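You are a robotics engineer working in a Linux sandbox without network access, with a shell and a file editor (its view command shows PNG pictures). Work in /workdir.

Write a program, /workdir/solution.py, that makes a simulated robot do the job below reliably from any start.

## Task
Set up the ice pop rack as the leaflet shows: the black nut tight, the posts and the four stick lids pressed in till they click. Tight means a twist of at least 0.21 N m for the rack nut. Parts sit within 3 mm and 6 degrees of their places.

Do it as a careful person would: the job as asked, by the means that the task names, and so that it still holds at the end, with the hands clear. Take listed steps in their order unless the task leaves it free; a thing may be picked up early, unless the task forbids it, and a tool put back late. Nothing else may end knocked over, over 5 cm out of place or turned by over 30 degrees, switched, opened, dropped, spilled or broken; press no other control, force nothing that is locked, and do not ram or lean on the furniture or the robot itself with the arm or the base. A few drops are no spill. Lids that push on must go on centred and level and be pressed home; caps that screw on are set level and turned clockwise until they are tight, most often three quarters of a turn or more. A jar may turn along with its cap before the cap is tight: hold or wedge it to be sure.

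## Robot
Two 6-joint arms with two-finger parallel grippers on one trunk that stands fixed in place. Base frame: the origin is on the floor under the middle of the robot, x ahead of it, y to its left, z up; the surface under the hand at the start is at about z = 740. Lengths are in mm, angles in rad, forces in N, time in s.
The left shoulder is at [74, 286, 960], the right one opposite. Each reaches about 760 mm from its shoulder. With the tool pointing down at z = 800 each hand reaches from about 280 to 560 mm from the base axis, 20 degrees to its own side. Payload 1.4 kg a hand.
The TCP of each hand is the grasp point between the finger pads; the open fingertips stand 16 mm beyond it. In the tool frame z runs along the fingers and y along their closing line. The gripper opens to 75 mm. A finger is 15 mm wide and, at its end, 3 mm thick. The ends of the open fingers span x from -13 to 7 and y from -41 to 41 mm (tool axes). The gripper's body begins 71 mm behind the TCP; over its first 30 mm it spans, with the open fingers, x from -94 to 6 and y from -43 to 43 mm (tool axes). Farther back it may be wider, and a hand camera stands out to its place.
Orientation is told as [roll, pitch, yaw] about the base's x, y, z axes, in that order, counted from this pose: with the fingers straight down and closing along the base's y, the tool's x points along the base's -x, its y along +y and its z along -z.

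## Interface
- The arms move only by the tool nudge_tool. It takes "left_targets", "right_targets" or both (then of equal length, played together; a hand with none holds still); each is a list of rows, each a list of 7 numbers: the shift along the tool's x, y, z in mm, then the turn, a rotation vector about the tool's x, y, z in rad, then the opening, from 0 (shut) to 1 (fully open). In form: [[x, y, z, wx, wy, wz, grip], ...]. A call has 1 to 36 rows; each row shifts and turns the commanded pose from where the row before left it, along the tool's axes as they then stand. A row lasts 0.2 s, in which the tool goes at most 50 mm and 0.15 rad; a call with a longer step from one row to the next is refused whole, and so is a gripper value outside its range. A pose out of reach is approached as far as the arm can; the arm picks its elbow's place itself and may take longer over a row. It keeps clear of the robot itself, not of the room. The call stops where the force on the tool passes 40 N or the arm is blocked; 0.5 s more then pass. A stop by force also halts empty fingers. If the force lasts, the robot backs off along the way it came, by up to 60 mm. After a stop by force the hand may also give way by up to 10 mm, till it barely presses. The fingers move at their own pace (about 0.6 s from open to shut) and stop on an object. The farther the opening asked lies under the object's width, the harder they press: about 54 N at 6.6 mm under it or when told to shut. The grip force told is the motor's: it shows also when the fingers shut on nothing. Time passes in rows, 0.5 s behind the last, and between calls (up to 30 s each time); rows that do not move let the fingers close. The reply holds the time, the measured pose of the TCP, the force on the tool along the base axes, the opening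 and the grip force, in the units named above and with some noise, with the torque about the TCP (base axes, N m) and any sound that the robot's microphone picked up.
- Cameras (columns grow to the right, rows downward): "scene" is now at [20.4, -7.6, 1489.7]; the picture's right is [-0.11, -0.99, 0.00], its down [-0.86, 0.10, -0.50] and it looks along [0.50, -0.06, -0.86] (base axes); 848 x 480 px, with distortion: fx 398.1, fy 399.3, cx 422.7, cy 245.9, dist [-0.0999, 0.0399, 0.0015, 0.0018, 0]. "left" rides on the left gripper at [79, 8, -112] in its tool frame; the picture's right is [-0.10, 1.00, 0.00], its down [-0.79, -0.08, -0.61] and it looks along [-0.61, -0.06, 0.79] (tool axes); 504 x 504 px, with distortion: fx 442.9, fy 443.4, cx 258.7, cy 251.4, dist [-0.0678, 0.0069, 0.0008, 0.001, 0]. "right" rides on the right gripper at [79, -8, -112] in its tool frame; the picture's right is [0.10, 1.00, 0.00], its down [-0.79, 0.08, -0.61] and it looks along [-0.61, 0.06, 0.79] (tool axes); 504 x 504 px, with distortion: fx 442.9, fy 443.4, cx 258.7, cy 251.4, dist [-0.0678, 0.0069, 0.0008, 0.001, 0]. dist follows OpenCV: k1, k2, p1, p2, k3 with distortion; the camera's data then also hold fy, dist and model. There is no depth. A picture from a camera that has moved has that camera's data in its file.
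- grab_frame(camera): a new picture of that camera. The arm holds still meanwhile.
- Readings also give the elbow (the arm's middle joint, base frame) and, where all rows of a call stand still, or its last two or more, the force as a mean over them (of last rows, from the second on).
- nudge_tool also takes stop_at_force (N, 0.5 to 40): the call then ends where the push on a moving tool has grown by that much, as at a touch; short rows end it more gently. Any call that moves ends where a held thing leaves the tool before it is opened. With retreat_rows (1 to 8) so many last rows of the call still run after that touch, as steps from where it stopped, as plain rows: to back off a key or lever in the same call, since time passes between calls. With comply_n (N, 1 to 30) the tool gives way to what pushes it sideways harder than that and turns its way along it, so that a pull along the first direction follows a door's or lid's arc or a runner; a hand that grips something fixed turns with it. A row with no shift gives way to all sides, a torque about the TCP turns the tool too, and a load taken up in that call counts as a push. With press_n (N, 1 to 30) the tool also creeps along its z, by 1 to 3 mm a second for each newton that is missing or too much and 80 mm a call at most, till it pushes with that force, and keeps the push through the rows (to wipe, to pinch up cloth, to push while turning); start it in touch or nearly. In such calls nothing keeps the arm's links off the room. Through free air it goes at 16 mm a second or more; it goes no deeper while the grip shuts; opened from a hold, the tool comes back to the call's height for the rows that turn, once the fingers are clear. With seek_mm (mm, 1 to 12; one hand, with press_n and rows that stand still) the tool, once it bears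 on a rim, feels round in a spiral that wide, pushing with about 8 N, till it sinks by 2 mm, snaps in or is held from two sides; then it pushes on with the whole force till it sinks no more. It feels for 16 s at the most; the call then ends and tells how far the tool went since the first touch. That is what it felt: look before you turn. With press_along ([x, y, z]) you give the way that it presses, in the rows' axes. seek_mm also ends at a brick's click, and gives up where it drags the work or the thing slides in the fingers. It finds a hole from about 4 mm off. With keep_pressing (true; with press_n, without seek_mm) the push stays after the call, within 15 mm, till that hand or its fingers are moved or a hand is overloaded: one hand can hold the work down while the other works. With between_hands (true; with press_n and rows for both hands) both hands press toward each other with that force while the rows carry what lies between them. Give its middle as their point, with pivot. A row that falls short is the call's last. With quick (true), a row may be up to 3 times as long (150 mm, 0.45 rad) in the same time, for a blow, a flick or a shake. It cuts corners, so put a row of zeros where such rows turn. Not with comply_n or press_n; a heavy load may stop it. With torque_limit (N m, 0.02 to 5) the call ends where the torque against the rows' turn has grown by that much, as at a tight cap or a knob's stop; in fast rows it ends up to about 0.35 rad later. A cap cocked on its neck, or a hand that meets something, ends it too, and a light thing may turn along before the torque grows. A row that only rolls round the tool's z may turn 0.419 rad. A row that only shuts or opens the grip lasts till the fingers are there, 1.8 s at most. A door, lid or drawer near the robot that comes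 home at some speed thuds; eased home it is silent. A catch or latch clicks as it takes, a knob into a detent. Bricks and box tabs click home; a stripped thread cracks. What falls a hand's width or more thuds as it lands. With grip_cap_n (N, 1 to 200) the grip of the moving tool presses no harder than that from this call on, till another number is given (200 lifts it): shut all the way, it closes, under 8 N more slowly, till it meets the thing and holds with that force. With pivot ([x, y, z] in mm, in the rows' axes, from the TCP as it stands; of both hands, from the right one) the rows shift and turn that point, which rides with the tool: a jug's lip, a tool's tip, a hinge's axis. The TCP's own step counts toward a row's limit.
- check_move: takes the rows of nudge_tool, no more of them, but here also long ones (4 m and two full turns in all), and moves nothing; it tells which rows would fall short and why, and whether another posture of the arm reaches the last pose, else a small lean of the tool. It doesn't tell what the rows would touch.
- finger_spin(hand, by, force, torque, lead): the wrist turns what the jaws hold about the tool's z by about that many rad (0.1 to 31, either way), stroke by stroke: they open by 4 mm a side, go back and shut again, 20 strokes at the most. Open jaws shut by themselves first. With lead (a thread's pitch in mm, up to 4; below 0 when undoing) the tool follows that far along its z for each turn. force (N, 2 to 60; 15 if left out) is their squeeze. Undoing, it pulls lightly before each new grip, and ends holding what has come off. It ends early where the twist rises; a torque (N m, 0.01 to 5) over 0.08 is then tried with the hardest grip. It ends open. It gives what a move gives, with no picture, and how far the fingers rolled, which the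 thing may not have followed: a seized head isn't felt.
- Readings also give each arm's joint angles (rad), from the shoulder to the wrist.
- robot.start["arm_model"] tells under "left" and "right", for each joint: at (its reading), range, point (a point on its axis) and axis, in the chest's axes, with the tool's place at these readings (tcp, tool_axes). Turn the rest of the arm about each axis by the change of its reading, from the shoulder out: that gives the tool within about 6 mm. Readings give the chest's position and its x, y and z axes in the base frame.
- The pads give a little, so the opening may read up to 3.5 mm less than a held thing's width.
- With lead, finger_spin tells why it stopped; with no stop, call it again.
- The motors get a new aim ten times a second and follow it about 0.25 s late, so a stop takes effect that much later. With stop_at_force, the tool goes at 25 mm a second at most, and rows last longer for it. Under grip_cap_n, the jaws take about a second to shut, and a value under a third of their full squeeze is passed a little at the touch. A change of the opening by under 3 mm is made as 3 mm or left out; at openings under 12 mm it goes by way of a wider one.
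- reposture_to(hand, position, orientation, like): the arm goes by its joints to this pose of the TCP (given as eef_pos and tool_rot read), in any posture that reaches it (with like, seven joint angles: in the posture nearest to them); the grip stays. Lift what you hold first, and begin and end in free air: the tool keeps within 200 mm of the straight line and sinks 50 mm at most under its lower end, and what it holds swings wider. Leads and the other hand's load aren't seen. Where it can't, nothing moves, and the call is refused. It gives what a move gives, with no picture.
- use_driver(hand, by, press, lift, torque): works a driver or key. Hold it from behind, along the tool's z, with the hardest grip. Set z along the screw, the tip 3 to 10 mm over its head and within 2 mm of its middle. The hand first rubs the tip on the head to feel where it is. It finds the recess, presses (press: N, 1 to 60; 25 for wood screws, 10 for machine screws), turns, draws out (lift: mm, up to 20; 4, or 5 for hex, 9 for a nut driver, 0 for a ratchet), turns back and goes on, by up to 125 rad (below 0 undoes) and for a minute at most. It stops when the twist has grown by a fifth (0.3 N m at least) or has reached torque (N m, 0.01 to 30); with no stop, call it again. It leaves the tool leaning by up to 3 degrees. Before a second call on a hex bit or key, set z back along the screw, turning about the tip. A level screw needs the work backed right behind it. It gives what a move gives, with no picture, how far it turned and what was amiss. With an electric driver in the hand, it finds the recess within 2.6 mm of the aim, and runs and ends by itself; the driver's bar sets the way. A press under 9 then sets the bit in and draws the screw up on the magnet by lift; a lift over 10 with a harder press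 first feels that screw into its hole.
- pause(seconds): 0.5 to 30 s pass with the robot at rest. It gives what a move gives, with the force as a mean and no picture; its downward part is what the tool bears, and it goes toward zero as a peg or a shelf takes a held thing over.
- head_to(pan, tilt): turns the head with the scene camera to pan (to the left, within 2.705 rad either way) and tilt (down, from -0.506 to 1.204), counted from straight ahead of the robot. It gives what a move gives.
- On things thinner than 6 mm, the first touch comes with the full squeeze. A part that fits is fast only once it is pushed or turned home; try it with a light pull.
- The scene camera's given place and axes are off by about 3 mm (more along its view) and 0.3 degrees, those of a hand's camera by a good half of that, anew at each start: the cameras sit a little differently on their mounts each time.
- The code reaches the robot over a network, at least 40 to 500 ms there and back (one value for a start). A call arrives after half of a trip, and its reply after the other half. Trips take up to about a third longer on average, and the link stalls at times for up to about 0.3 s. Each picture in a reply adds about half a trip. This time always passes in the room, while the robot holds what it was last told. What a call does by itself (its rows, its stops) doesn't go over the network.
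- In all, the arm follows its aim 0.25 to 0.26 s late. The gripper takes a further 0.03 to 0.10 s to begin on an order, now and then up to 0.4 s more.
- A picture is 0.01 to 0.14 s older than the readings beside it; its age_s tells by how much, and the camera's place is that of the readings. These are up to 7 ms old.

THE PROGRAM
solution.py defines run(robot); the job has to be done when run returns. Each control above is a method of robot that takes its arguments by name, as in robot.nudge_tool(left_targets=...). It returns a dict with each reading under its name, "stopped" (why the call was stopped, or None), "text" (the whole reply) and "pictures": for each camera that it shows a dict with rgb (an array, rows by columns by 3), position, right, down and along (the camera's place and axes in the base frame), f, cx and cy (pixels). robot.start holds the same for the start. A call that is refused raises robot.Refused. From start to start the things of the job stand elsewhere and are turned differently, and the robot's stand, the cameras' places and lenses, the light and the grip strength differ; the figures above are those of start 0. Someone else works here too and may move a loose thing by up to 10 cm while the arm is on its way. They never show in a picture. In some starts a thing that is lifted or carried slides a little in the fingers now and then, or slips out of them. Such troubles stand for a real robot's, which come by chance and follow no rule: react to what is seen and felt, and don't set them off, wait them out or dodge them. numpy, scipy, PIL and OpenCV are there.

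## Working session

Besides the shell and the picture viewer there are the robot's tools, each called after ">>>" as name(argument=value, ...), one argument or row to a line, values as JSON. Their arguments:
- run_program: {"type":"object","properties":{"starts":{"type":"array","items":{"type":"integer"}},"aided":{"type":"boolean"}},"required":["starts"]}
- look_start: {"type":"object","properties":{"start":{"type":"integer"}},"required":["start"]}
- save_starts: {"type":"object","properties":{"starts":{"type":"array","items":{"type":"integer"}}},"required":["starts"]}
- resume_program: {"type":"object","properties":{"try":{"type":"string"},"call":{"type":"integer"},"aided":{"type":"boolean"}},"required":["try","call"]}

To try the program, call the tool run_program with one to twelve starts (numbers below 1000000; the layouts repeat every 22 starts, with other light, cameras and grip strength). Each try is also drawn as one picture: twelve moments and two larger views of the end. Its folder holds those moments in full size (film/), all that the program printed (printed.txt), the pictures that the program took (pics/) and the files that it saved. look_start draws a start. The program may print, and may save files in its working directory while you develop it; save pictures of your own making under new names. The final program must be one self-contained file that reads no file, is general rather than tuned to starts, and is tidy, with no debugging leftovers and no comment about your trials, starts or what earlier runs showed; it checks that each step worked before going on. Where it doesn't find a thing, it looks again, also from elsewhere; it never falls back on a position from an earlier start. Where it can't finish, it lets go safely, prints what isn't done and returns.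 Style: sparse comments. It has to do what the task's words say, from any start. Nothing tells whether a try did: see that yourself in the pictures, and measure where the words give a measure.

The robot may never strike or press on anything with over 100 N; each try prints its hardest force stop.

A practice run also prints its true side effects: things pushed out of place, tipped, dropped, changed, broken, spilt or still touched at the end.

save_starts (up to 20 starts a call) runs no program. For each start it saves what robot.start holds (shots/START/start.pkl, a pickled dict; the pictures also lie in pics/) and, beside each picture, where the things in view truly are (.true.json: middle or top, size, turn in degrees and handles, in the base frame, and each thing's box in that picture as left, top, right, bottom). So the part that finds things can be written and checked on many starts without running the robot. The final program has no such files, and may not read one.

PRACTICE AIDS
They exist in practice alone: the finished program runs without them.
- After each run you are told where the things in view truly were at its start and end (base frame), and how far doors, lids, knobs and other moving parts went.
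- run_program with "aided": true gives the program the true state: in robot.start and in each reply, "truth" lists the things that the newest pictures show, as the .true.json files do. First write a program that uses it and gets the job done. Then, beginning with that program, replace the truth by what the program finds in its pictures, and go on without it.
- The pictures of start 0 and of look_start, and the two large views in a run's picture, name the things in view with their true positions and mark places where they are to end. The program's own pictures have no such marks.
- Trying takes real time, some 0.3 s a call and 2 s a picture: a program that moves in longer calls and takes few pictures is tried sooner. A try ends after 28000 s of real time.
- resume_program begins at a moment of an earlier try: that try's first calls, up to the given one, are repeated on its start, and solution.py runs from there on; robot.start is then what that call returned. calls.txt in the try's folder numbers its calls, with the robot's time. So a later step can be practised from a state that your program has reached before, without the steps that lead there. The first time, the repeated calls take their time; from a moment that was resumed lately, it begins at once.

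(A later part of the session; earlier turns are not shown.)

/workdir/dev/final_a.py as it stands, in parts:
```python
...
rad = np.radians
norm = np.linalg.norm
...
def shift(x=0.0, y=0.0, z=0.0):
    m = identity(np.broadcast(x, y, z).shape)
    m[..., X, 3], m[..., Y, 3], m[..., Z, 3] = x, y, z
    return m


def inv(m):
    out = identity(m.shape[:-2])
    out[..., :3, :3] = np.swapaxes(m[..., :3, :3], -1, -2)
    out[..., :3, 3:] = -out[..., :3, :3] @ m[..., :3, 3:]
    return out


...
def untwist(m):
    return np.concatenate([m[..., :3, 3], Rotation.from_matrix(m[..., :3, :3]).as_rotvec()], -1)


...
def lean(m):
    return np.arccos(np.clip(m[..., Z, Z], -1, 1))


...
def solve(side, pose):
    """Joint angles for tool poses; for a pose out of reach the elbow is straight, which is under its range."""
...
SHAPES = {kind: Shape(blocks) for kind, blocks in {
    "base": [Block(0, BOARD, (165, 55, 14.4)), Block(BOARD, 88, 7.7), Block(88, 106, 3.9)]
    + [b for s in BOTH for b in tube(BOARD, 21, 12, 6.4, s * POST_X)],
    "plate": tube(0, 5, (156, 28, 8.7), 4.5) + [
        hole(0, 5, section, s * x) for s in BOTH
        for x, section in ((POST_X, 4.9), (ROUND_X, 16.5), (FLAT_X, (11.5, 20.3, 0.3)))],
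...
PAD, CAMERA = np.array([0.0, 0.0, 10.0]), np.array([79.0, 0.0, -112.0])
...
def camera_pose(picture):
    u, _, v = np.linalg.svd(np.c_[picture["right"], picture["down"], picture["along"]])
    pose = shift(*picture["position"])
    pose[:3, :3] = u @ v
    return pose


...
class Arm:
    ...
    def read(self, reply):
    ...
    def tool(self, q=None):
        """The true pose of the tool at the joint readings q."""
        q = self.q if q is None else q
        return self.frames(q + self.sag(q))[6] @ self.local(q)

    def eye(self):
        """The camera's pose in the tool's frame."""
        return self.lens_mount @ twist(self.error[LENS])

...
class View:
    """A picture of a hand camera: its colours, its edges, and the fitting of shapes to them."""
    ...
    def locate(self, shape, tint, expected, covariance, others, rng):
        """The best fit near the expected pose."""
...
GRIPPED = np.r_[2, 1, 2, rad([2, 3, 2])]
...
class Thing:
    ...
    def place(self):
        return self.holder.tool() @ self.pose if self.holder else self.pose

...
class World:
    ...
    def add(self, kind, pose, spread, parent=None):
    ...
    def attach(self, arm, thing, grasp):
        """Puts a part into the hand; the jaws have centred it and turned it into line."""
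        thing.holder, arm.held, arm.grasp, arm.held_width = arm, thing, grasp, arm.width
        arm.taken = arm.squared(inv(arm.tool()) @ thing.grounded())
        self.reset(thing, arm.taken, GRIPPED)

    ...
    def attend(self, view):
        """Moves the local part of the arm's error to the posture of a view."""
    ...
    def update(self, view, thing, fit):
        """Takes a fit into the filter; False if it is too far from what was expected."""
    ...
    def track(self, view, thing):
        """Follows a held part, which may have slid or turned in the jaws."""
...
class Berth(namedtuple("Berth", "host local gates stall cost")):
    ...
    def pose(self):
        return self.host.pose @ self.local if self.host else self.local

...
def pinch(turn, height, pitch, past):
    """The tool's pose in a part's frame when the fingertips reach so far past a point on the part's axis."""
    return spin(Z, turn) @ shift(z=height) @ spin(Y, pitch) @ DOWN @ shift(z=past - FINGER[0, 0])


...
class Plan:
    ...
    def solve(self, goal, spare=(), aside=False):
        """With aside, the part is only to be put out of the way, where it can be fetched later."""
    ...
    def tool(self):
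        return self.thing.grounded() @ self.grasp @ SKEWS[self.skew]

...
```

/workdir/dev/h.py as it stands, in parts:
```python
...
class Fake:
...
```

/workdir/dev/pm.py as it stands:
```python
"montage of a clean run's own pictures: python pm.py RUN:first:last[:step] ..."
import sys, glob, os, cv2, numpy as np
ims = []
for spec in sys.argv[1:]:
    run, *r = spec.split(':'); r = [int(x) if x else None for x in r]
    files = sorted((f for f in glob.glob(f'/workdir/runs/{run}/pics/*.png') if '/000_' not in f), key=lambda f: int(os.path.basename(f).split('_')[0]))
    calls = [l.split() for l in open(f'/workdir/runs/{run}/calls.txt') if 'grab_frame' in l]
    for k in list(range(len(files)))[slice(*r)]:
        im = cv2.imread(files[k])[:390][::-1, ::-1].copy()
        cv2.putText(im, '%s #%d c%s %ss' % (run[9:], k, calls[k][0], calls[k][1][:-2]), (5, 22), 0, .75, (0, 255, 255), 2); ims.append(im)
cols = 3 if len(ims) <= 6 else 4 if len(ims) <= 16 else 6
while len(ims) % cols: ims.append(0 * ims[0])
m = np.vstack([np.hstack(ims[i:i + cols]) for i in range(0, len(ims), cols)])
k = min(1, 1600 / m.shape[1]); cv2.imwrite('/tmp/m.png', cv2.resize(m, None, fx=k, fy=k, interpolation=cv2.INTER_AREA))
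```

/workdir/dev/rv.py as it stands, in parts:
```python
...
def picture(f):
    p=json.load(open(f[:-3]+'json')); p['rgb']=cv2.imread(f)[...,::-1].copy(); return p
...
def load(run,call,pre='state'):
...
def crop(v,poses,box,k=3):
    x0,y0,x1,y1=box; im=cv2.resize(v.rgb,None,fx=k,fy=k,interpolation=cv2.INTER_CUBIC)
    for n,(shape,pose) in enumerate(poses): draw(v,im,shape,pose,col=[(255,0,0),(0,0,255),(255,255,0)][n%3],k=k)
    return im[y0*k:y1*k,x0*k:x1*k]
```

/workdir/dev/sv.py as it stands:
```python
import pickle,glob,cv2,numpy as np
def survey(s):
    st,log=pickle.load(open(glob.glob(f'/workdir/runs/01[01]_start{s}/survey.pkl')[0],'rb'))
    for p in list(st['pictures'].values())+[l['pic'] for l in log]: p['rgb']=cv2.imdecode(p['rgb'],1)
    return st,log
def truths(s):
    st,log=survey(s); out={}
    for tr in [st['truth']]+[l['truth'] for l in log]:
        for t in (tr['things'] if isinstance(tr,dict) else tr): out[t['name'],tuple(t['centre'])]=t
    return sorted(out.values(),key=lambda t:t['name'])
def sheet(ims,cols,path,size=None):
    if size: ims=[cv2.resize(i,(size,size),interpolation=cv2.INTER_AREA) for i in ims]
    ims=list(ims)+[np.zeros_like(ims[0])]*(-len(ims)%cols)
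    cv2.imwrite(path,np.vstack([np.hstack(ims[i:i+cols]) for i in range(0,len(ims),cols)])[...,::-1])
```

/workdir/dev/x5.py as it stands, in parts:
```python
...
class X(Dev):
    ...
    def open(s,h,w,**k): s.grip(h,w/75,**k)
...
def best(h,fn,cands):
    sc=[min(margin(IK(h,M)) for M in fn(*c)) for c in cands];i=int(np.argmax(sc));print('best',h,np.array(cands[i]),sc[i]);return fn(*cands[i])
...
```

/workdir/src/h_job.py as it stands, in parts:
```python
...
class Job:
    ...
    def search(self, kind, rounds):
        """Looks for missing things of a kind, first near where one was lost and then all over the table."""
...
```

```bash
cd /workdir; cat src/e_view.py
```

```text
# ---------------------------------------------------------------- pictures

RAIL_TINT = np.array([1.0, 1.012, 0.988], np.float32)
RAIL_ROW = 374
# Range of hue, and least saturation in shade and in glare.
HUES = {"table": (196, 230, 0.14, 0.08), "teal": (160, 196, 0.33, 0.12), "pink": (305, 360, 0.15, 0.1),
        "orange": (8, 42, 0.35, 0.15), "yellow": (42, 72, 0.35, 0.15)}

# score judges a fit mostly by the contour; rank counts all edges alike and tells fits of one thing apart.
# share is the part of the outline that is in view, and area the pixels within it.
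Fit = namedtuple("Fit", "pose information score rank share area", defaults=(np.zeros((6, 6)), 0.0, 0.0, 0.0, 0))
Blob = namedtuple("Blob", "view centre point merit")


def project(lens, points):
    k1, k2, p1, p2 = lens["dist"][:4]
    depth = np.maximum(points[..., Z], 1)
    x, y = np.clip(points[..., X] / depth, -1.5, 1.5), np.clip(points[..., Y] / depth, -1.5, 1.5)
    r = x * x + y * y
    gain = 1 + r * (k1 + k2 * r)
    return np.stack([lens["f"] * (x * gain + 2 * p1 * x * y + p2 * (r + 2 * x * x)) + lens["cx"],
                     lens["fy"] * (y * gain + p1 * (r + 2 * y * y) + 2 * p2 * x * y) + lens["cy"]], -1)


def lookup(image, uv):
    h, w = image.shape[:2]
    return image[np.clip(uv[..., 1] + 0.5, 0, h - 1).astype(int), np.clip(uv[..., 0] + 0.5, 0, w - 1).astype(int)]


def resample(image, uv):
    return cv2.remap(image, np.float32(uv), None, cv2.INTER_LINEAR)


def blur(image, sigma):
    return cv2.GaussianBlur(np.float32(image), (0, 0), sigma)


def grow(mask, pixels):
    kernel = cv2.getStructuringElement(cv2.MORPH_ELLIPSE, (2 * abs(pixels) + 1,) * 2)
    return (cv2.dilate if pixels > 0 else cv2.erode)(np.uint8(mask), kernel, borderValue=0) > 0


def fill(size, hulls):
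    mask = np.zeros(size, np.uint8)
    for hull in np.int32(hulls * 8):
        cv2.fillConvexPoly(mask, cv2.convexHull(hull), 1, shift=3)
    return mask > 0


def clear_pixels(arm, width, border):
    """Where the gripper does not block its own camera."""
    fingers = np.array([[(x, s * (width / 2 + y), z) for z, back, t in FINGER for x in (8, back) for y in (0, t)]
                        for s in BOTH])
    clear = ~fill(arm.lens["rgb"].shape[:2], project(arm.lens, apply(inv(arm.eye()), fingers)))
    clear[RAIL_ROW:] = False
    return grow(clear, -border)


def nudged(shape, pose, v):
    """The pose shifted and turned by v about the shape's middle, along the axes that it is given in."""
    return about(apply(pose, shape.middle), twist(v)) @ pose


def offset(shape, a, b):
    """The nudge that leads from a to b."""
    return np.r_[apply(b, shape.middle) - apply(a, shape.middle), untwist(b @ inv(a))[3:]]


class View:
    """A picture of a hand camera: its colours, its edges, and the fitting of shapes to them."""

    def __init__(self, arm, picture):
        self.arm, self.q = arm, arm.q
        self.used = {}
        self.clear = clear_pixels(arm, arm.width, 6)
        rgb = np.float32(picture["rgb"]) / 255
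        rail = rgb[RAIL_ROW + 66:, 150:400].mean((0, 1))
        rgb = blur(np.minimum(rgb * RAIL_TINT * rail.mean() / rail, 1), 0.7)
        hue, saturation, value = cv2.split(cv2.cvtColor(rgb, cv2.COLOR_RGB2HSV))
        hue += (hue < 90) * np.interp(value, (0.55, 0.75), (11, 0))  # shade makes yellow look orange
        self.tints = {name: (hue > low) & (hue <= high) & (saturation > np.interp(value, (0.6, 0.9), least))
                      for name, (low, high, *least) in HUES.items()}
        self.tints["grey"] = ~np.any(list(self.tints.values()), 0)
        self.tints["solid"] = ~self.tints["table"]
        self.tints["teal"] &= value > 0.15  # the floor of a mold is nearly black
        lit = self.tints["table"] & self.clear
        sums = [cv2.blur(np.float32(lit * a), (81, 81)) for a in (value, 1)]
        shade = value * (sums[1] + 0.03) / (sums[0] + 0.03 * np.median(value[self.clear]))
        self.tints["black"] = saturation < np.interp(shade, (0.45, 0.6, 0.85, 0.87), (0.45, 0.25, 0.15, 0))
        lab = cv2.cvtColor(rgb, cv2.COLOR_RGB2Lab)
        self.lightness = blur(lab[..., 0], 0.7)
        gx, gy = (cv2.Scharr(lab, -1, dx, 1 - dx, scale=1 / 32) for dx in (1, 0))
        doubled = np.dstack([(gx * gx - gy * gy).sum(-1), 2 * (gx * gy).sum(-1)])
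        self.edges = doubled / np.sqrt(norm(doubled, axis=-1, keepdims=True) + 1e-6)
        self.refresh()

    def refresh(self):
        self.camera = self.arm.tool(self.q) @ self.arm.eye()
        self.eye, self.into = self.camera[:3, 3], inv(self.camera)

    def pixels(self, points):
        return project(self.arm.lens, apply(self.into, points))

    def ray(self, uv):
        lens = self.arm.lens
        matrix = np.array([[lens["f"], 0, lens["cx"]], [0, lens["fy"], lens["cy"]], [0, 0, 1]])
        flat = cv2.undistortPoints(np.float64([[uv]]), matrix, np.float64(lens["dist"]))
        return self.camera[:3, :3] @ np.r_[flat.ravel(), 1]

    def silhouette(self, shape, pose):
        return fill(self.clear.shape, self.pixels(apply(pose, shape.hulls)))

    def outline(self, shape, pose, others, count):
        """The visible part of the outline in the shape's frame, and its share of the whole."""
        eye = apply(inv(pose), self.eye)
        step = 14 * min(shape.radius / norm(eye - shape.middle), 0.35) / count
        outline = shape.outline(eye, max(2.5 / self.arm.lens["f"], step))
        own = ~shape.hides(outline.points, eye)
        points = apply(pose, outline.points)
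        seen = own & lookup(self.clear, self.pixels(points))
        for other, at in others:
            seen[seen] = ~other.hides(apply(inv(at), points[seen]), apply(inv(at), self.eye))
        return Outline(*[a[seen] for a in outline]), outline.weights[seen].sum() / (outline.weights[own].sum() + 1e-6)

    def trace(self, shape, pose, outline):
        """Pixels of the outline, its outward normals, and how a nudge moves it along them."""
        points = apply(pose, outline.points)
        uv = self.pixels(points)
        slopes = (self.pixels(points[:, None] + 0.01 * np.eye(3)) - uv[:, None]) / 0.01
        normals = unit(np.einsum("nk,nkj->nj", outline.tangents @ pose[:3, :3].T, slopes))[:, ::-1] * [1, -1]
        normals *= np.sign(((uv - self.pixels(apply(pose, outline.middles))) * normals).sum(-1, keepdims=True))
        rates = np.einsum("nkj,nj->nk", slopes, normals)
        return uv, normals, np.c_[rates, np.cross(points - apply(pose, shape.middle), rates)]

    def nearest_edges(self, uv, normals, tint, reach):
        """How far along each normal the likeliest edge lies, and how good it is."""
        steps = np.arange(-int(reach) - 2, int(reach) + 3, 0.7)
        lines = uv[:, None] + steps[:, None] * normals[:, None]
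        doubled = np.c_[normals[:, 0] ** 2 - normals[:, 1] ** 2, 2 * normals.prod(1)]
        strength = np.maximum(np.einsum("nsk,nk->ns", resample(self.edges, lines), doubled), 0)
        before, peak, after = strength[:, :-2], strength[:, 1:-1], strength[:, 2:]
        quality = (peak >= before) * (peak > after) * peak**2 / (peak**2 + 2) * lookup(self.clear, lines[:, 1:-1])
        inside = lines[:, 1:-1] - 1.7 * normals[:, None]
        sheen = np.interp(self.camera[Z, Z], (-0.8, -0.55), (0, 0.8))  # seen at a slant, any top may glare grey
        quality *= np.clip(lookup(self.tints[tint], inside) + sheen * lookup(self.tints["grey"], inside), 0.3, 1)
        best = np.arange(len(uv)), (quality * peak**0.3 * np.exp(-(steps[1:-1] / reach) ** 2)).argmax(1)
        fine = 0.35 * (after - before)[best] / np.maximum((2 * peak - before - after)[best], 1e-6)
        return steps[1:-1][best[1]] + np.clip(fine, -0.4, 0.4), quality[best]

    def refine(self, shape, tint, pose, expected, covariance, others, reach):
        """Fits the shape's outline to the edges, starting at pose. A seventh unknown swells the outline."""
        roughness = shape.roughness * self.arm.lens["f"] / norm(apply(pose, shape.middle) - self.eye)
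        prior = np.linalg.inv(block_diag(covariance, 0.1 + 0.15 * roughness**2))
        reaches = np.r_[np.geomspace(max(reach, 2.5), 2.5, 2 + int(reach**0.7)), 2]
        for k, reach in enumerate(reaches):
            if k % 3 == 0 or k == len(reaches) - 1:
                outline, share = self.outline(shape, pose, others, 260)
            if len(outline.points) < 12:
                return Fit(pose)
            uv, normals, rates = self.trace(shape, pose, outline)
            errors, quality = self.nearest_edges(uv, normals, tint, reach)
            rates, lag = np.c_[rates, np.ones(len(uv))], np.r_[offset(shape, expected, pose), 0]
            scale, step = np.hypot(0.25 * reach, roughness), np.zeros(7)
            for _ in range(4):
                weights = outline.weights * quality / (1 + ((errors - rates @ step) / scale) ** 2)
                weights *= min(1, 60 / len(weights)) / scale**2
                information = rates.T @ (weights[:, None] * rates)
                step = np.linalg.solve(information + prior, rates.T @ (weights * errors) - prior @ lag)
            pose = nudged(shape, pose, step[:6])
        information = (information - np.outer(information[6], information[6]) / (information + prior)[6, 6])[:6, :6]
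        hits = quality * np.exp(-((errors - rates @ step) / (2.2 * scale)) ** 2)
        silhouette = self.silhouette(shape, pose)
        inner = lookup(silhouette, uv + 2.5 * normals) & ~outline.holes
        score = np.average(hits, weights=np.where(inner, 0.3 * outline.weights, 1))
        if shape is SHAPES["post"]:
            score = max(score, (score + self.grain(pose)) / 2)
        spilt = lookup(self.tints[tint], uv + 3.5 * normals) & ~inner & ~outline.holes & (tint in HUES)
        rank = np.average(hits * (1 - spilt), weights=np.maximum(outline.weights, 1))
        return Fit(pose, information, score, rank, share, (silhouette & self.clear).sum())

    def grain(self, pose):
        """How strongly the picture is streaked along a post, as bare steel is."""
        across = unit(np.cross(pose[:3, Z], pose[:3, 3] - self.eye))
        uv = self.pixels(apply(pose, np.outer(np.linspace(14, 75, 16), [0, 0, 1]))[:, None]
                         + np.outer(np.linspace(-8, 8, 12), across))
        du, dv = unit(uv[-1, 6] - uv[0, 6])
        edges = resample(self.edges, uv)[lookup(self.clear, uv)]
        strength = norm(edges, axis=1)
        return (edges @ [dv * dv - du * du, -2 * du * dv] * strength / (strength**2 + 0.5)).sum() / (len(edges) + 10)

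    def candidates(self, shape, tint, expected, covariance, outline, spread, rng):
        """A few poses, drawn from a wide prior and bred over ever sharper edges, that suit the picture."""
        _, normals, rates = self.trace(shape, expected, outline)
        doubled = np.c_[normals[:, 0] ** 2 - normals[:, 1] ** 2, 2 * normals.prod(1)] * outline.weights[:, None]
        field = self.edges / (norm(self.edges, axis=-1, keepdims=True) + 3) * self.clear[..., None]
        root, inside = np.linalg.cholesky(covariance), self.tints[tint] & self.clear
        draws, width = np.zeros((1, 6)), 1.2
        for sigma in np.geomspace(max(spread / 5, 2), 1.5, 3):
            draws = np.vstack([draws, draws[rng.integers(len(draws), size=700)] + width * rng.normal(size=(700, 6))])
            at = self.pixels(apply(nudged(shape, expected, draws @ root.T), outline.points))
            match = (lookup(blur(field, sigma) * (1 + sigma), at) * doubled).sum(-1)
            match = np.minimum(match, 1) * (0.4 + lookup(blur(inside, sigma), at - 1.5 * sigma * normals))
            draws = draws[np.argsort(0.002 * (draws**2).sum(1) - match.mean(1))[:24]]
            width = min(1.3 * sigma / spread, 0.5)
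        picks = []
        for v in draws @ root.T:
            if all(np.abs(rates @ (v - other)).mean() > 2.5 for other in picks):
                picks.append(v)
        return nudged(shape, expected, np.array(picks[:3]))

    def locate(self, shape, tint, expected, covariance, others, rng):
        """The best fit near the expected pose."""
        outline, share = self.outline(shape, expected, others, 110)
        if len(outline.points) < 8:
            return Fit(expected)
        rates = self.trace(shape, expected, outline)[2]
        spread = np.sqrt(np.einsum("ni,ij,nj->n", rates, covariance, rates).mean())
        fits = [self.refine(shape, tint, expected, expected, covariance, others, min(2 + 2 * spread, 12))]
        if spread > 2 and fits[0].score < 0.8:
            fits += [self.refine(shape, tint, pose, expected, covariance, others, 4)
                     for pose in self.candidates(shape, tint, expected, covariance, outline, spread, rng)]
        return max(fits, key=lambda fit: fit.rank * min(1, fit.share / share + 0.2))

    def from_above(self, cells, height):
        """The pixels that show cells at a height, and which of them are seen well."""
        points = np.dstack([cells, np.full(cells.shape[:2], height)])
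        uv, rays = self.pixels(points), points - self.eye
        return uv, lookup(self.clear, uv) & (rays[..., Z] < -0.45 * norm(rays, axis=-1))

    def ground(self):
        """The table seen from above: 1 where something covers it, -1 where it is bare, else 0."""
        uv, seen = self.from_above(CELLS[::2, ::2], TABLE + BOARD)
        return np.float32((1.0 * lookup(self.tints["grey"], uv) - lookup(self.tints["table"], uv)) * seen)

    def grain_map(self, mask, height):
        """The directions of the edges as seen from above, with their angles doubled."""
        uv, seen = self.from_above(CELLS, height)
        gx, gy = np.gradient(resample(self.lightness, uv))
        grain = np.dstack([gy * gy - gx * gx, -2 * gx * gy])
        return grain * (seen & lookup(mask, uv))[..., None] / (norm(grain, axis=-1, keepdims=True) + 5), seen

    def along_ray(self, pose, heights):
        """The pose, moved along the line of sight to these heights."""
        ray = pose[:3, 3] - self.eye
        return shift(*np.outer(ray / ray[Z], heights - pose[Z, 3])) @ pose

    def lying(self, streak, floor):
        """Poses of a post that would show as a streak along x: low or high, and either way round."""
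        heights, ends = lattice([9, 13, 20], BOTH)
        return self.along_ray(streak, floor + heights) @ spin(Y, ends * np.pi / 2) @ shift(*-SHAPES["post"].middle)

    def on_end(self, shoulder, floor):
        """The pose of an upright post that would show its shoulder there."""
        return self.along_ray(shoulder, np.array([floor + 78])) @ shift(z=-78)

    def blobs(self, kind, mask):
        """Patches of mask of about the size of a part."""
        mask = np.uint8(grow(grow(mask & self.clear, -1), 1))
        _, labels, stats, centres = cv2.connectedComponentsWithStats(mask)
        girth, blocked = np.ptp(SHAPES[kind].corners, axis=0), ~grow(self.clear, -3)
        for k in np.nonzero(stats[1:, cv2.CC_STAT_AREA] > 70)[0] + 1:
            ray = self.ray(centres[k])
            depth = (TABLE + 25 - self.eye[Z]) / min(ray[Z], -1e-3)
            area = stats[k, cv2.CC_STAT_AREA] * (depth / self.arm.lens["f"]) ** 2
            if ray[Z] < -0.5 * norm(ray) and 0.35 * girth[X] * girth[Y] < area < 2.8 * girth[Y] * girth[Z]:
                cut = (blocked & (labels == k)).sum() / np.sqrt(stats[k, cv2.CC_STAT_AREA])
                yield Blob(self, centres[k], self.eye + ray * depth, 200 / depth - cut)

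    def guesses(self, kind, centre, mask, seen, tumbled, floor):
        """The poses of a part on a floor whose silhouettes cover the mask best, near a pixel."""
        shape, ray, poses = SHAPES[kind], self.ray(centre), attitudes(kind, tumbled).copy()
        middles = apply(poses, shape.middle)
        depths = np.maximum((floor + middles[:, Z:] - self.eye[Z]) / ray[Z], 80)
        poses[:, :3, 3] += self.eye + depths * ray - middles
        hulls = self.pixels(apply(poses, shape.corners)).reshape(len(poses), -1, 2 * RING, 2) - centre
        zoom = 40 / np.abs(hulls).max()
        warp = np.c_[zoom * np.eye(2), 76 - zoom * centre]
        evidence = cv2.warpAffine(np.float32((2.0 * grow(mask, 1) - 1) * seen), warp, (153, 153))
        matches = []
        for pose, hull, depth in zip(poses, hulls, depths):
            inside = fill((89, 89), zoom * hull + 44)
            template = np.float32(1.4 * inside - 0.4 * grow(inside, 4))
            _, match, _, at = cv2.minMaxLoc(cv2.matchTemplate(evidence, template, cv2.TM_CCORR))
            matches.append(match / np.abs(template).sum())
            pose[:3, 3] += depth * (self.ray(centre + (np.array(at) - 32) / zoom) - ray)
        order = np.argsort(matches)[::-1]
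        by_rest = order[np.unique(poses[order, Z, :3].round(2), axis=0, return_index=True)[1]]
        return [poses[k] for k in order if matches[k] > max(0.35, 0.72 * max(matches)) and k in (*order[:3], *by_rest)]


def peaks(matches, turns, cells):
    """The best places in maps of a match, one map for each turn: (match, pose), best first."""
    best, which = np.max(matches, 0), np.argmax(matches, 0)
    tops = np.argwhere((best == cv2.dilate(best, np.ones((15, 15)))) & (best > 0.15))
    found = [(best[i, j], shift(*cells[i, j]) @ spin(Z, turns[which[i, j]])) for i, j in tops]
    return sorted(found, key=lambda item: -item[0])


def traces(grain, points, tangents, every, count=45):
    """Where a pattern of edges, in count headings, matches a grain map best, on a grid of every so many cells."""
    grain, turns, matches = blur(grain, 0.5 * every)[::every, ::every], np.arange(count) * np.pi / count, []
    half = int(norm(points, axis=1).max() / (every * CELL)) + 1
    for turn in turns:
        template = np.zeros((2, 2 * half + 1, 2 * half + 1))
        angles = 2 * (np.arctan2(tangents[:, Y], tangents[:, X]) + turn)
        i, j = np.int32(apply(spin(Z, turn), points)[:, :2].T / (every * CELL) + half + 0.5)
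        np.add.at(template, (slice(None), i, j), np.array([np.cos(angles), np.sin(angles)]) / len(points))
        matches.append(sum(cv2.filter2D(grain[..., k], -1, template[k]) for k in (0, 1)))
    return peaks(matches, turns, CELLS[::every, ::every])


def footprints(kind, ground):
    """Where the outline of a flat thing matches the ground map best: (match, pose)."""
    a, b = SHAPES[kind].blocks[0].section[:2]
    cells = np.mgrid[-44:45, -44:45].transpose(1, 2, 0) * 2 * CELL
    turns = np.arange(0, np.pi, rad(4)) - np.pi
    matches = []
    for turn in turns:
        beyond = (np.abs(cells @ spin(Z, turn)[:2, :2]) - (a, b)).max(-1)
        inside, around = beyond < 0, (beyond > 0) & (beyond < 22)
        matches.append(cv2.filter2D(ground, -1, np.float32(inside / inside.sum() - around / around.sum()) / 2,
                                    borderType=cv2.BORDER_CONSTANT))
    raised = shift(z=TABLE + (REST if kind == "plate" else 0))
    return [(match, raised @ pose) for match, pose in peaks(matches, turns, CELLS[::2, ::2])[:3] if match > 0.3]
```

```bash
cd /workdir/dev; python pm.py 026_start105:86:102; cat rv.py; cat h.py | head -60
```

```text
"rebuild views of a run: job = load(run, state); v = view(job, run, call)"
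from h import *
import json, re, os, pickle
def picmap(run):
    calls=[int(l.split()[0]) for l in open(f'/workdir/runs/{run}/calls.txt') if 'grab_frame' in l]
    if run>='020': calls=sorted(int(f[5:9]) for f in os.listdir(f'/workdir/runs/{run}/lk'))
    files=sorted((f for f in glob.glob(f'/workdir/runs/{run}/pics/*.png') if '/000_' not in f),key=lambda f:int(os.path.basename(f).split('_')[0]))
    assert len(calls)==len(files),(len(calls),len(files))
    return dict(zip(calls,files))
def picture(f):
    p=json.load(open(f[:-3]+'json')); p['rgb']=cv2.imread(f)[...,::-1].copy(); return p
def width(run,call,name):
    w=75.
    for l in open(f'/workdir/runs/{run}/log.txt'):
        m=re.match(r'\s*(\d+) +\S+ +- (.) .* w ([\d.]+)',l)
        if m and int(m[1])<call and m[2]==name[0]: w=float(m[3])
    return w
def load(run,call,pre='state'):
    st=pickle.load(open(f'/workdir/runs/{run}/{pre}_{call:04d}.pkl','rb'))
    start={'pictures':{n:picture(f'/workdir/runs/{run}/pics/000_{n}.png') for n in ('left','right')}}
    for n in ('left','right'): start.update({n+'_eef_pos':[300,0,950],n+'_tool_rot':[0,0,0],n+'_ft_force':[0,0,0],n+'_torque':[0,0,0],n+'_grip_width':75})
    job=Job(Fake(start)); w=job.world
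    for a,d in zip(w.arms,st['arms']): a.__dict__.update(d)
    w.covariance,w.seated,w.lost=np.float64(st['cov']),st['seated'],st['lost']
    if 'scenery' in st: w.scenery=np.float32(st['scenery'])+740
    w.things=[Thing(*t[:3]) for t in st['things']]
    for t,rec in zip(w.things,st['things']):
        if len(rec)>3 and rec[3]: t.holder=w.arms[rec[3]=='right']; t.holder.held=t
    if w.things: w.rack.shape=rack_shape(w.seated)
    return job
def view(job,run,call):
    f=picmap(run)[call]; p=picture(f); arm=job.world.arms['right' in f]
    arm.pose=camera_pose(p)@inv(arm.lens_mount@twist(np.mean(arm.lens_offsets,0))); arm.q=solve(arm.side,arm.pose); arm.width=width(run,call,arm.name)
    v=View(arm,p); v.rgb=p['rgb']; v.call=call; job.world.attend(v); return v
def show(items,path='/tmp/m.png',cols=3):
    ims=[]
    for v,poses in items:
        im=v.rgb[:400].copy()
        for k,(shape,pose) in enumerate(poses): draw(v,im,shape,pose,col=[(255,0,0),(0,0,255),(0,200,0),(255,255,0)][k%4])
        cv2.putText(im,str(v.call),(5,392),0,.8,(255,255,0),2); ims.append(im)
    sheet(ims,min(cols,len(ims)),path)
def at(run,call):
    "the world just before the look at this call, and its view"
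    job=load(run,call,'lk/look'); return job.world,view(job,run,call)
def crop(v,poses,box,k=3):
    x0,y0,x1,y1=box; im=cv2.resize(v.rgb,None,fx=k,fy=k,interpolation=cv2.INTER_CUBIC)
    for n,(shape,pose) in enumerate(poses): draw(v,im,shape,pose,col=[(255,0,0),(0,0,255),(255,255,0)][n%3],k=k)
    return im[y0*k:y1*k,x0*k:x1*k]
"offline harness"
import sys,time; sys.path.insert(0,'/workdir/dev')
import glob
exec('\n'.join(open(f).read() for f in sorted(glob.glob('/workdir/src/[a-z]_*.py'))))
from sv import *
np.set_printoptions(suppress=True,linewidth=170,precision=2)
class Fake:
    def __init__(s,st): s.start=st
def draw(view,im,shape,pose,others=(),col=(255,0,0),k=1):
    o,_=view.outline(shape,pose,others,500)
    for p in view.pixels(apply(pose,o.points)): cv2.circle(im,tuple(np.int32(((p+.5)*k-.5)*8)),5,col,-1,cv2.LINE_AA,3)
NAMES={'mold plate':'plate','round pop mold':'round mold','flat pop mold':'flat mold','rack post':'post','rack nut':'nut','round stick lid':'round lid','flat stick lid':'flat lid','rack base':'base'}
```

View /tmp/m.png

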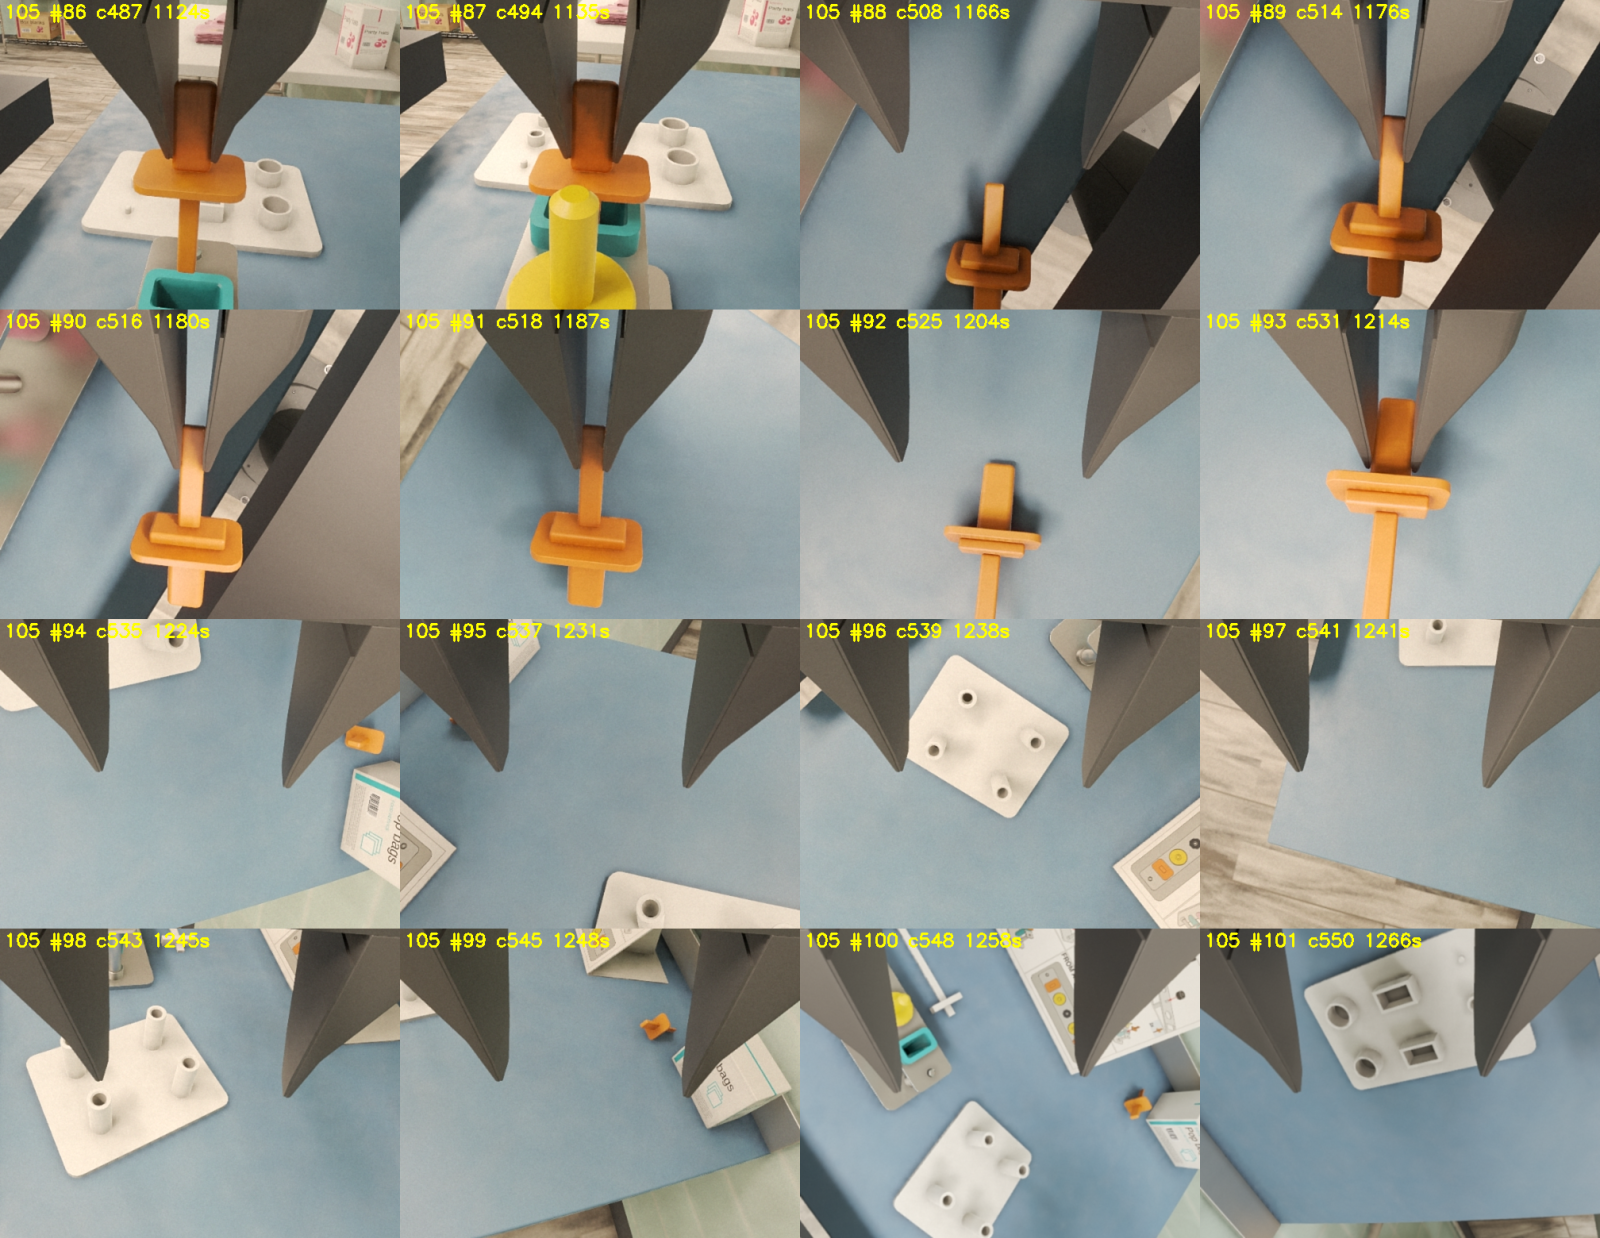

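```bash
cd /workdir; cat > /tmp/dr.py <<'E'
import glob, re, numpy as np
def vec(s): return np.array([float(x) for x in s.split()])
for f in sorted(glob.glob('/workdir/runs/01[679]_*/log.txt')+glob.glob('/workdir/runs/02[13]_*/log.txt')):
    L=open(f).read().split('\n'); base=None
    for i,l in enumerate(L):
        m=re.search(r'found base\[(.*?)\]',l)
        if m: base=vec(m[1])
        if 'left the tool' in l and 'SETBACK' not in l and 'held [' in l:
            at=vec(re.search(r'held \[(.*?)\]',l)[1]); n=re.search(r'- . (\d+) at',l)[1]; row=re.search(r'row (\d+)',l)[1]
            kind='?'
            for l2 in L[i::-1]:
                m=re.search(r'J\.pick (\w+(?: \w+)?)\[',l2)
                if m: kind=m[1]; break
            land=None
            for l2 in L[i:]:
                m=re.search(r'(?:identified|J\.pick) '+kind+r'\[(.*?)\] l(\d+)',l2)
                if m: land=vec(m[1]); break
            print(f.split('/')[3],l.split()[0],kind,'row %s/%s'%(row,n),'at',(at-base*[1,1,0]).round(),'land',None if land is None else (land-base*[1,1,0]).round(), None if land is None else round(np.linalg.norm((land-at)[:2])))
E
python /tmp/dr.py
```

```text
016_start4 74 post row 13/18 at [ 48.  35. 809.] land [-134.  326.  793.] 343
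016_start4 100 post row 17/23 at [ 63.  56. 818.] land [ 275. -179.  771.] 316
016_start6 42 post row 5/14 at [-18. 173. 805.] land [-117.  293.  793.] 155
016_start6 627 flat mold row 6/19 at [ 29. 431. 794.] land [-47. 482. 754.] 91
016_start9 367 round lid row 6/34 at [ -72. -511.  835.] land [-199. -541.  764.] 130
017_start12 465 flat mold row 27/32 at [-122.  116.  870.] land [174. 203. 783.] 309
019_start23 425 round lid row 9/32 at [  36. -446.  835.] land [ -10. -492.  761.] 65
019_start23 502 flat lid row 24/27 at [  46. -363.  855.] land [ -21. -329.  766.] 75
019_start23 581 flat lid row 36/36 at [ -42. -509.  781.] land [ -30. -478.  759.] 33
019_start26 120 post row 3/11 at [-52. 349. 852.] land [-96. 290. 750.] 74
019_start27 103 plate row 1/8 at [ -2.   2. 849.] land [  9.  26. 750.] 27
019_start33 405 round lid row 18/37 at [ 149. -198.  861.] land [ 110. -279.  764.] 89
019_start33 423 round lid row 28/31 at [ -97. -206.  898.] land None None
019_start39 61 post row 4/12 at [-35. 277. 813.] land None None
021_start36 36 post row 14/14 at [   1. -137.  778.] land [  44. -123.  754.] 45
021_start36 93 post row 4/4 at [ 55. -79. 782.] land [  44. -124.  755.] 46
021_start38 427 flat lid row 11/12 at [ -45. -325.  782.] land [ -43. -332.  760.] 7
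021_start40 224 round mold row 7/18 at [ 70. 239. 838.] land [ 55. 310. 793.] 73
021_start45 317 flat mold row 4/4 at [204. 266. 762.] land [201. 265. 783.] 3
021_start49 99 post row 7/7 at [  6. 151. 778.] land [ 18. 193. 753.] 43
021_start49 328 plate row 14/16 at [ 37. -45. 885.] land [  66. -108.  751.] 70
021_start49 526 round mold row 11/14 at [ 10.  60. 878.] land [ 49.  86. 793.] 47
023_start72 103 round lid row 12/14 at [   1. -482.  788.] land [ 114. -442.  765.] 120
023_start72 329 round lid row 15/28 at [ 83. -35. 895.] land [  65. -191.  773.] 157
023_start74 130 plate row 4/4 at [146.  48. 778.] land [142.  47. 756.] 4
023_start76 500 flat lid row 9/25 at [  74. -430.  843.] land [ 216. -482.  760.] 152
023_start78 104 plate row 4/9 at [125. -52. 850.] land [126. -57. 757.] 5
023_start78 120 plate row 4/13 at [103. -20. 900.] land [121. -28. 756.] 20
023_start78 551 flat lid row 7/28 at [ 30. 390. 806.] land [ 43. 414. 759.] 28
023_start78 685 flat lid row 16/25 at [ -14. -257.  816.] land [  32. -217.  761.] 61
023_start81 603 flat lid row 36/37 at [  16. -275.  883.] land [  17. -275.  804.] 1
023_start83 416 flat lid row 19/22 at [ 104. -403.  892.] land [ 231. -460.  758.] 140
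023_start83 524 flat lid row 7/28 at [ 205. -440.  928.] land [ 146. -455.  758.] 61
```

```bash
cd /workdir/dev; python pm.py 026_start100:66:72; python - <<'E'
import json,glob,os,numpy as np
files=sorted((f for f in glob.glob('/workdir/runs/026_start100/pics/*.json') if '/000_' not in f),key=lambda f:int(os.path.basename(f).split('_')[0]))
for k in range(64,75):
    p=json.load(open(files[k])); print(k,os.path.basename(files[k]),np.round(p['position']),np.round(p['along'],2),np.round(p['right'],2))
E
sed -n '405,430p' /workdir/runs/026_start100/calls.txt | awk '{printf "%s:%s%s ", $1,$2,($4=="grab_frame"?"(P)":"")}'
```

```text
64 452_right.json [ 418. -239. 1081.] [ 0.03  0.14 -0.99] [ 0.98 -0.19  0.01]
65 454_right.json [ 417. -238. 1170.] [ 0.03  0.14 -0.99] [ 0.98 -0.18  0.  ]
66 457_right.json [ 430. -167. 1082.] [-0.04 -0.28 -0.96] [ 0.99  0.11 -0.07]
67 464_right.json [ 427. -166. 1037.] [-0.04 -0.23 -0.97] [ 0.99  0.09 -0.07]
68 468_right.json [ 430. -166. 1130.] [-0.06 -0.23 -0.97] [ 0.99  0.09 -0.08]
69 470_right.json [ 456. -241. 1077.] [-0.25  0.22 -0.95] [-0.81 -0.58  0.08]
70 476_right.json [ 454. -241. 1028.] [-0.23  0.2  -0.95] [-0.81 -0.58  0.07]
71 481_right.json [ 452. -241. 1021.] [-0.21  0.18 -0.96] [-0.82 -0.57  0.07]
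72 502_right.json [ 453. -236. 1012.] [-0.25  0.2  -0.95] [-0.81 -0.58  0.09]
73 528_right.json [ 381. -306. 1029.] [ 0.26  0.66 -0.7 ] [-0.91  0.4   0.04]
74 530_right.json [ 234. -347.  835.] [ 0.37  0.9  -0.21] [-0.89  0.41  0.21]
405:832.7(P) 406:835.7 407:835.9(P) 408:838.4 409:838.6(P) 410:840.5 411:841.4 412:842.4 413:843.3 414:845.1 415:847.6 416:847.9(P) 417:850.2 418:852.1 419:854.5 420:854.7(P) 421:862.6 422:862.9(P) 423:865.0 424:866.0 425:866.9 426:868.7 427:871.2 428:871.5(P) 429:873.8 430:875.5 
```

View /tmp/m.png

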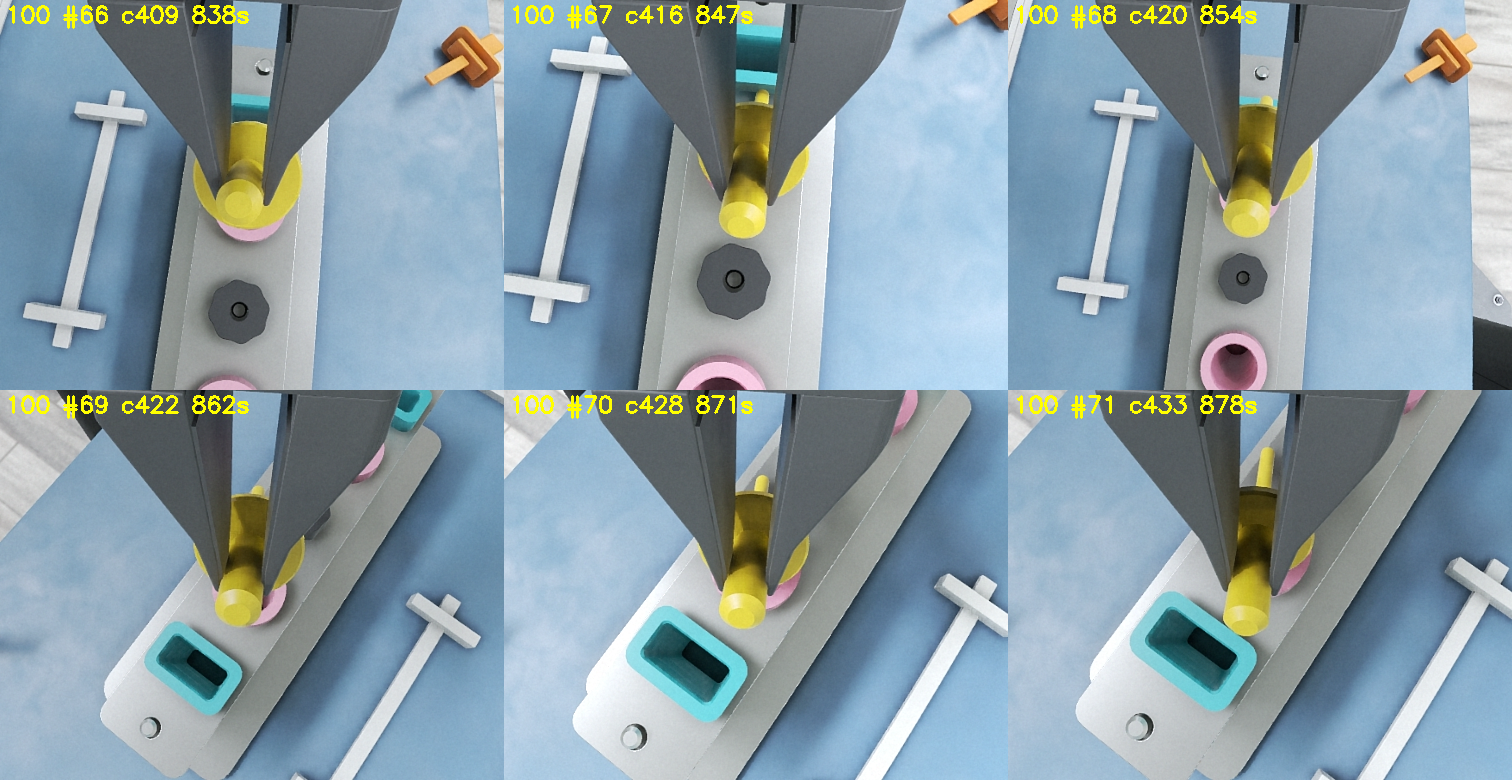

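```bash
cd /workdir/dev; cat > t100.py <<'E'
from rv import *
run='026_start100'
files=sorted((f for f in glob.glob(f'/workdir/runs/{run}/pics/*.png') if '/000_' not in f),key=lambda f:int(os.path.basename(f).split('_')[0]))
start={'pictures':{n:picture(f'/workdir/runs/{run}/pics/000_{n}.png') for n in ('left','right')}}
for n in ('left','right'): start.update({n+'_eef_pos':[300,0,950],n+'_tool_rot':[0,0,0],n+'_ft_force':[0,0,0],n+'_torque':[0,0,0],n+'_grip_width':75})
job=Job(Fake(start)); w=job.world; arm=w.arms[1]
m=np.eye(4); m[:3]=[[.097,-.787,-.6093,79.0],[.9953,.0766,.0595,-7.6],[0,-.6122,.7907,-112.0]]
u,_,vv=np.linalg.svd(m[:3,:3]); m[:3,:3]=u@vv; arm.lens_mount=m
def vw(k,width=12.5):
    p=picture(files[k]); arm.pose=camera_pose(p)@inv(arm.lens_mount); arm.q=solve(arm.side,arm.pose); arm.width=width
    v=View(arm,p); v.rgb=p['rgb']; v.call=k; w.attend(v); return v
if __name__=='__main__':
    v=vw(65); best=[]
    for h in (24,32,41):
        for pitch in range(-60,-10,10):
            g=pinch(0,h,rad(pitch),5)
            f=v.locate(SHAPES['round lid'],'yellow',arm.tool()@inv(g),np.diag(GRIPPED**2),[],w.rng); best.append((f.rank,f.score,f.share,h,pitch))
    print(sorted(best)[::-1][:5])
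    _,_,_,h,pitch=max(best); g=pinch(0,h,rad(pitch),5)
    t=w.add('round lid',arm.tool()@inv(g),GRIPPED); t.floor=0; w.attach(arm,t,g); items=[]
    for k in range(65,73):
        v=vw(k)
        try: w.track(v,t)
        except Setback as e: print(e)
        d=untwist(shift(*-PAD)@t.pose@g@shift(*PAD)); print(k,v.used.get(t),d[:3],np.degrees(d[3:]),'lean %.0f'%np.degrees(lean(t.place())))
        items.append(crop(v,[(t.shape,t.place())],(170,120,350,340),2)[::-1,::-1])
    cv2.imwrite('/tmp/m.png',np.vstack([np.hstack(items[:4]),np.hstack(items[4:])])[...,::-1])
E
python t100.py
```

```text
[(np.float64(0.1507204633992247), np.float64(0.13818005857690893), np.float64(0.6804308736047499), 24, -20), (np.float64(0.13948843904209784), np.float64(0.14518975887170574), np.float64(0.7333333272222223), 24, -30), (np.float64(0.1260497928826236), np.float64(0.14874282822147988), np.float64(0.7520128763928111), 24, -40), (np.float64(0.11389129847268047), np.float64(0.06434460352940474), np.float64(0.696551718133175), 32, -30), (np.float64(0.10488360689422313), np.float64(0.07330595239637659), np.float64(0.6650326743052887), 24, -50)]
65 0.9022567334957302 [-7.7  -0.62  5.73] [ -2.87 -40.07  -0.56] lean 26
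66 0.9100927142539905 [-7.7  -0.61  5.64] [ -2.81 -40.15  -0.62] lean 4
67 None [-7.7  -0.61  5.64] [ -2.81 -40.15  -0.62] lean 5
68 None [-7.7  -0.61  5.64] [ -2.81 -40.15  -0.62] lean 6
69 None [-7.7  -0.61  5.64] [ -2.81 -40.15  -0.62] lean 6
70 None [-7.7  -0.61  5.64] [ -2.81 -40.15  -0.62] lean 5
71 None [-7.7  -0.61  5.64] [ -2.81 -40.15  -0.62] lean 5
72 None [-7.7  -0.61  5.64] [ -2.81 -40.15  -0.62] lean 7
```

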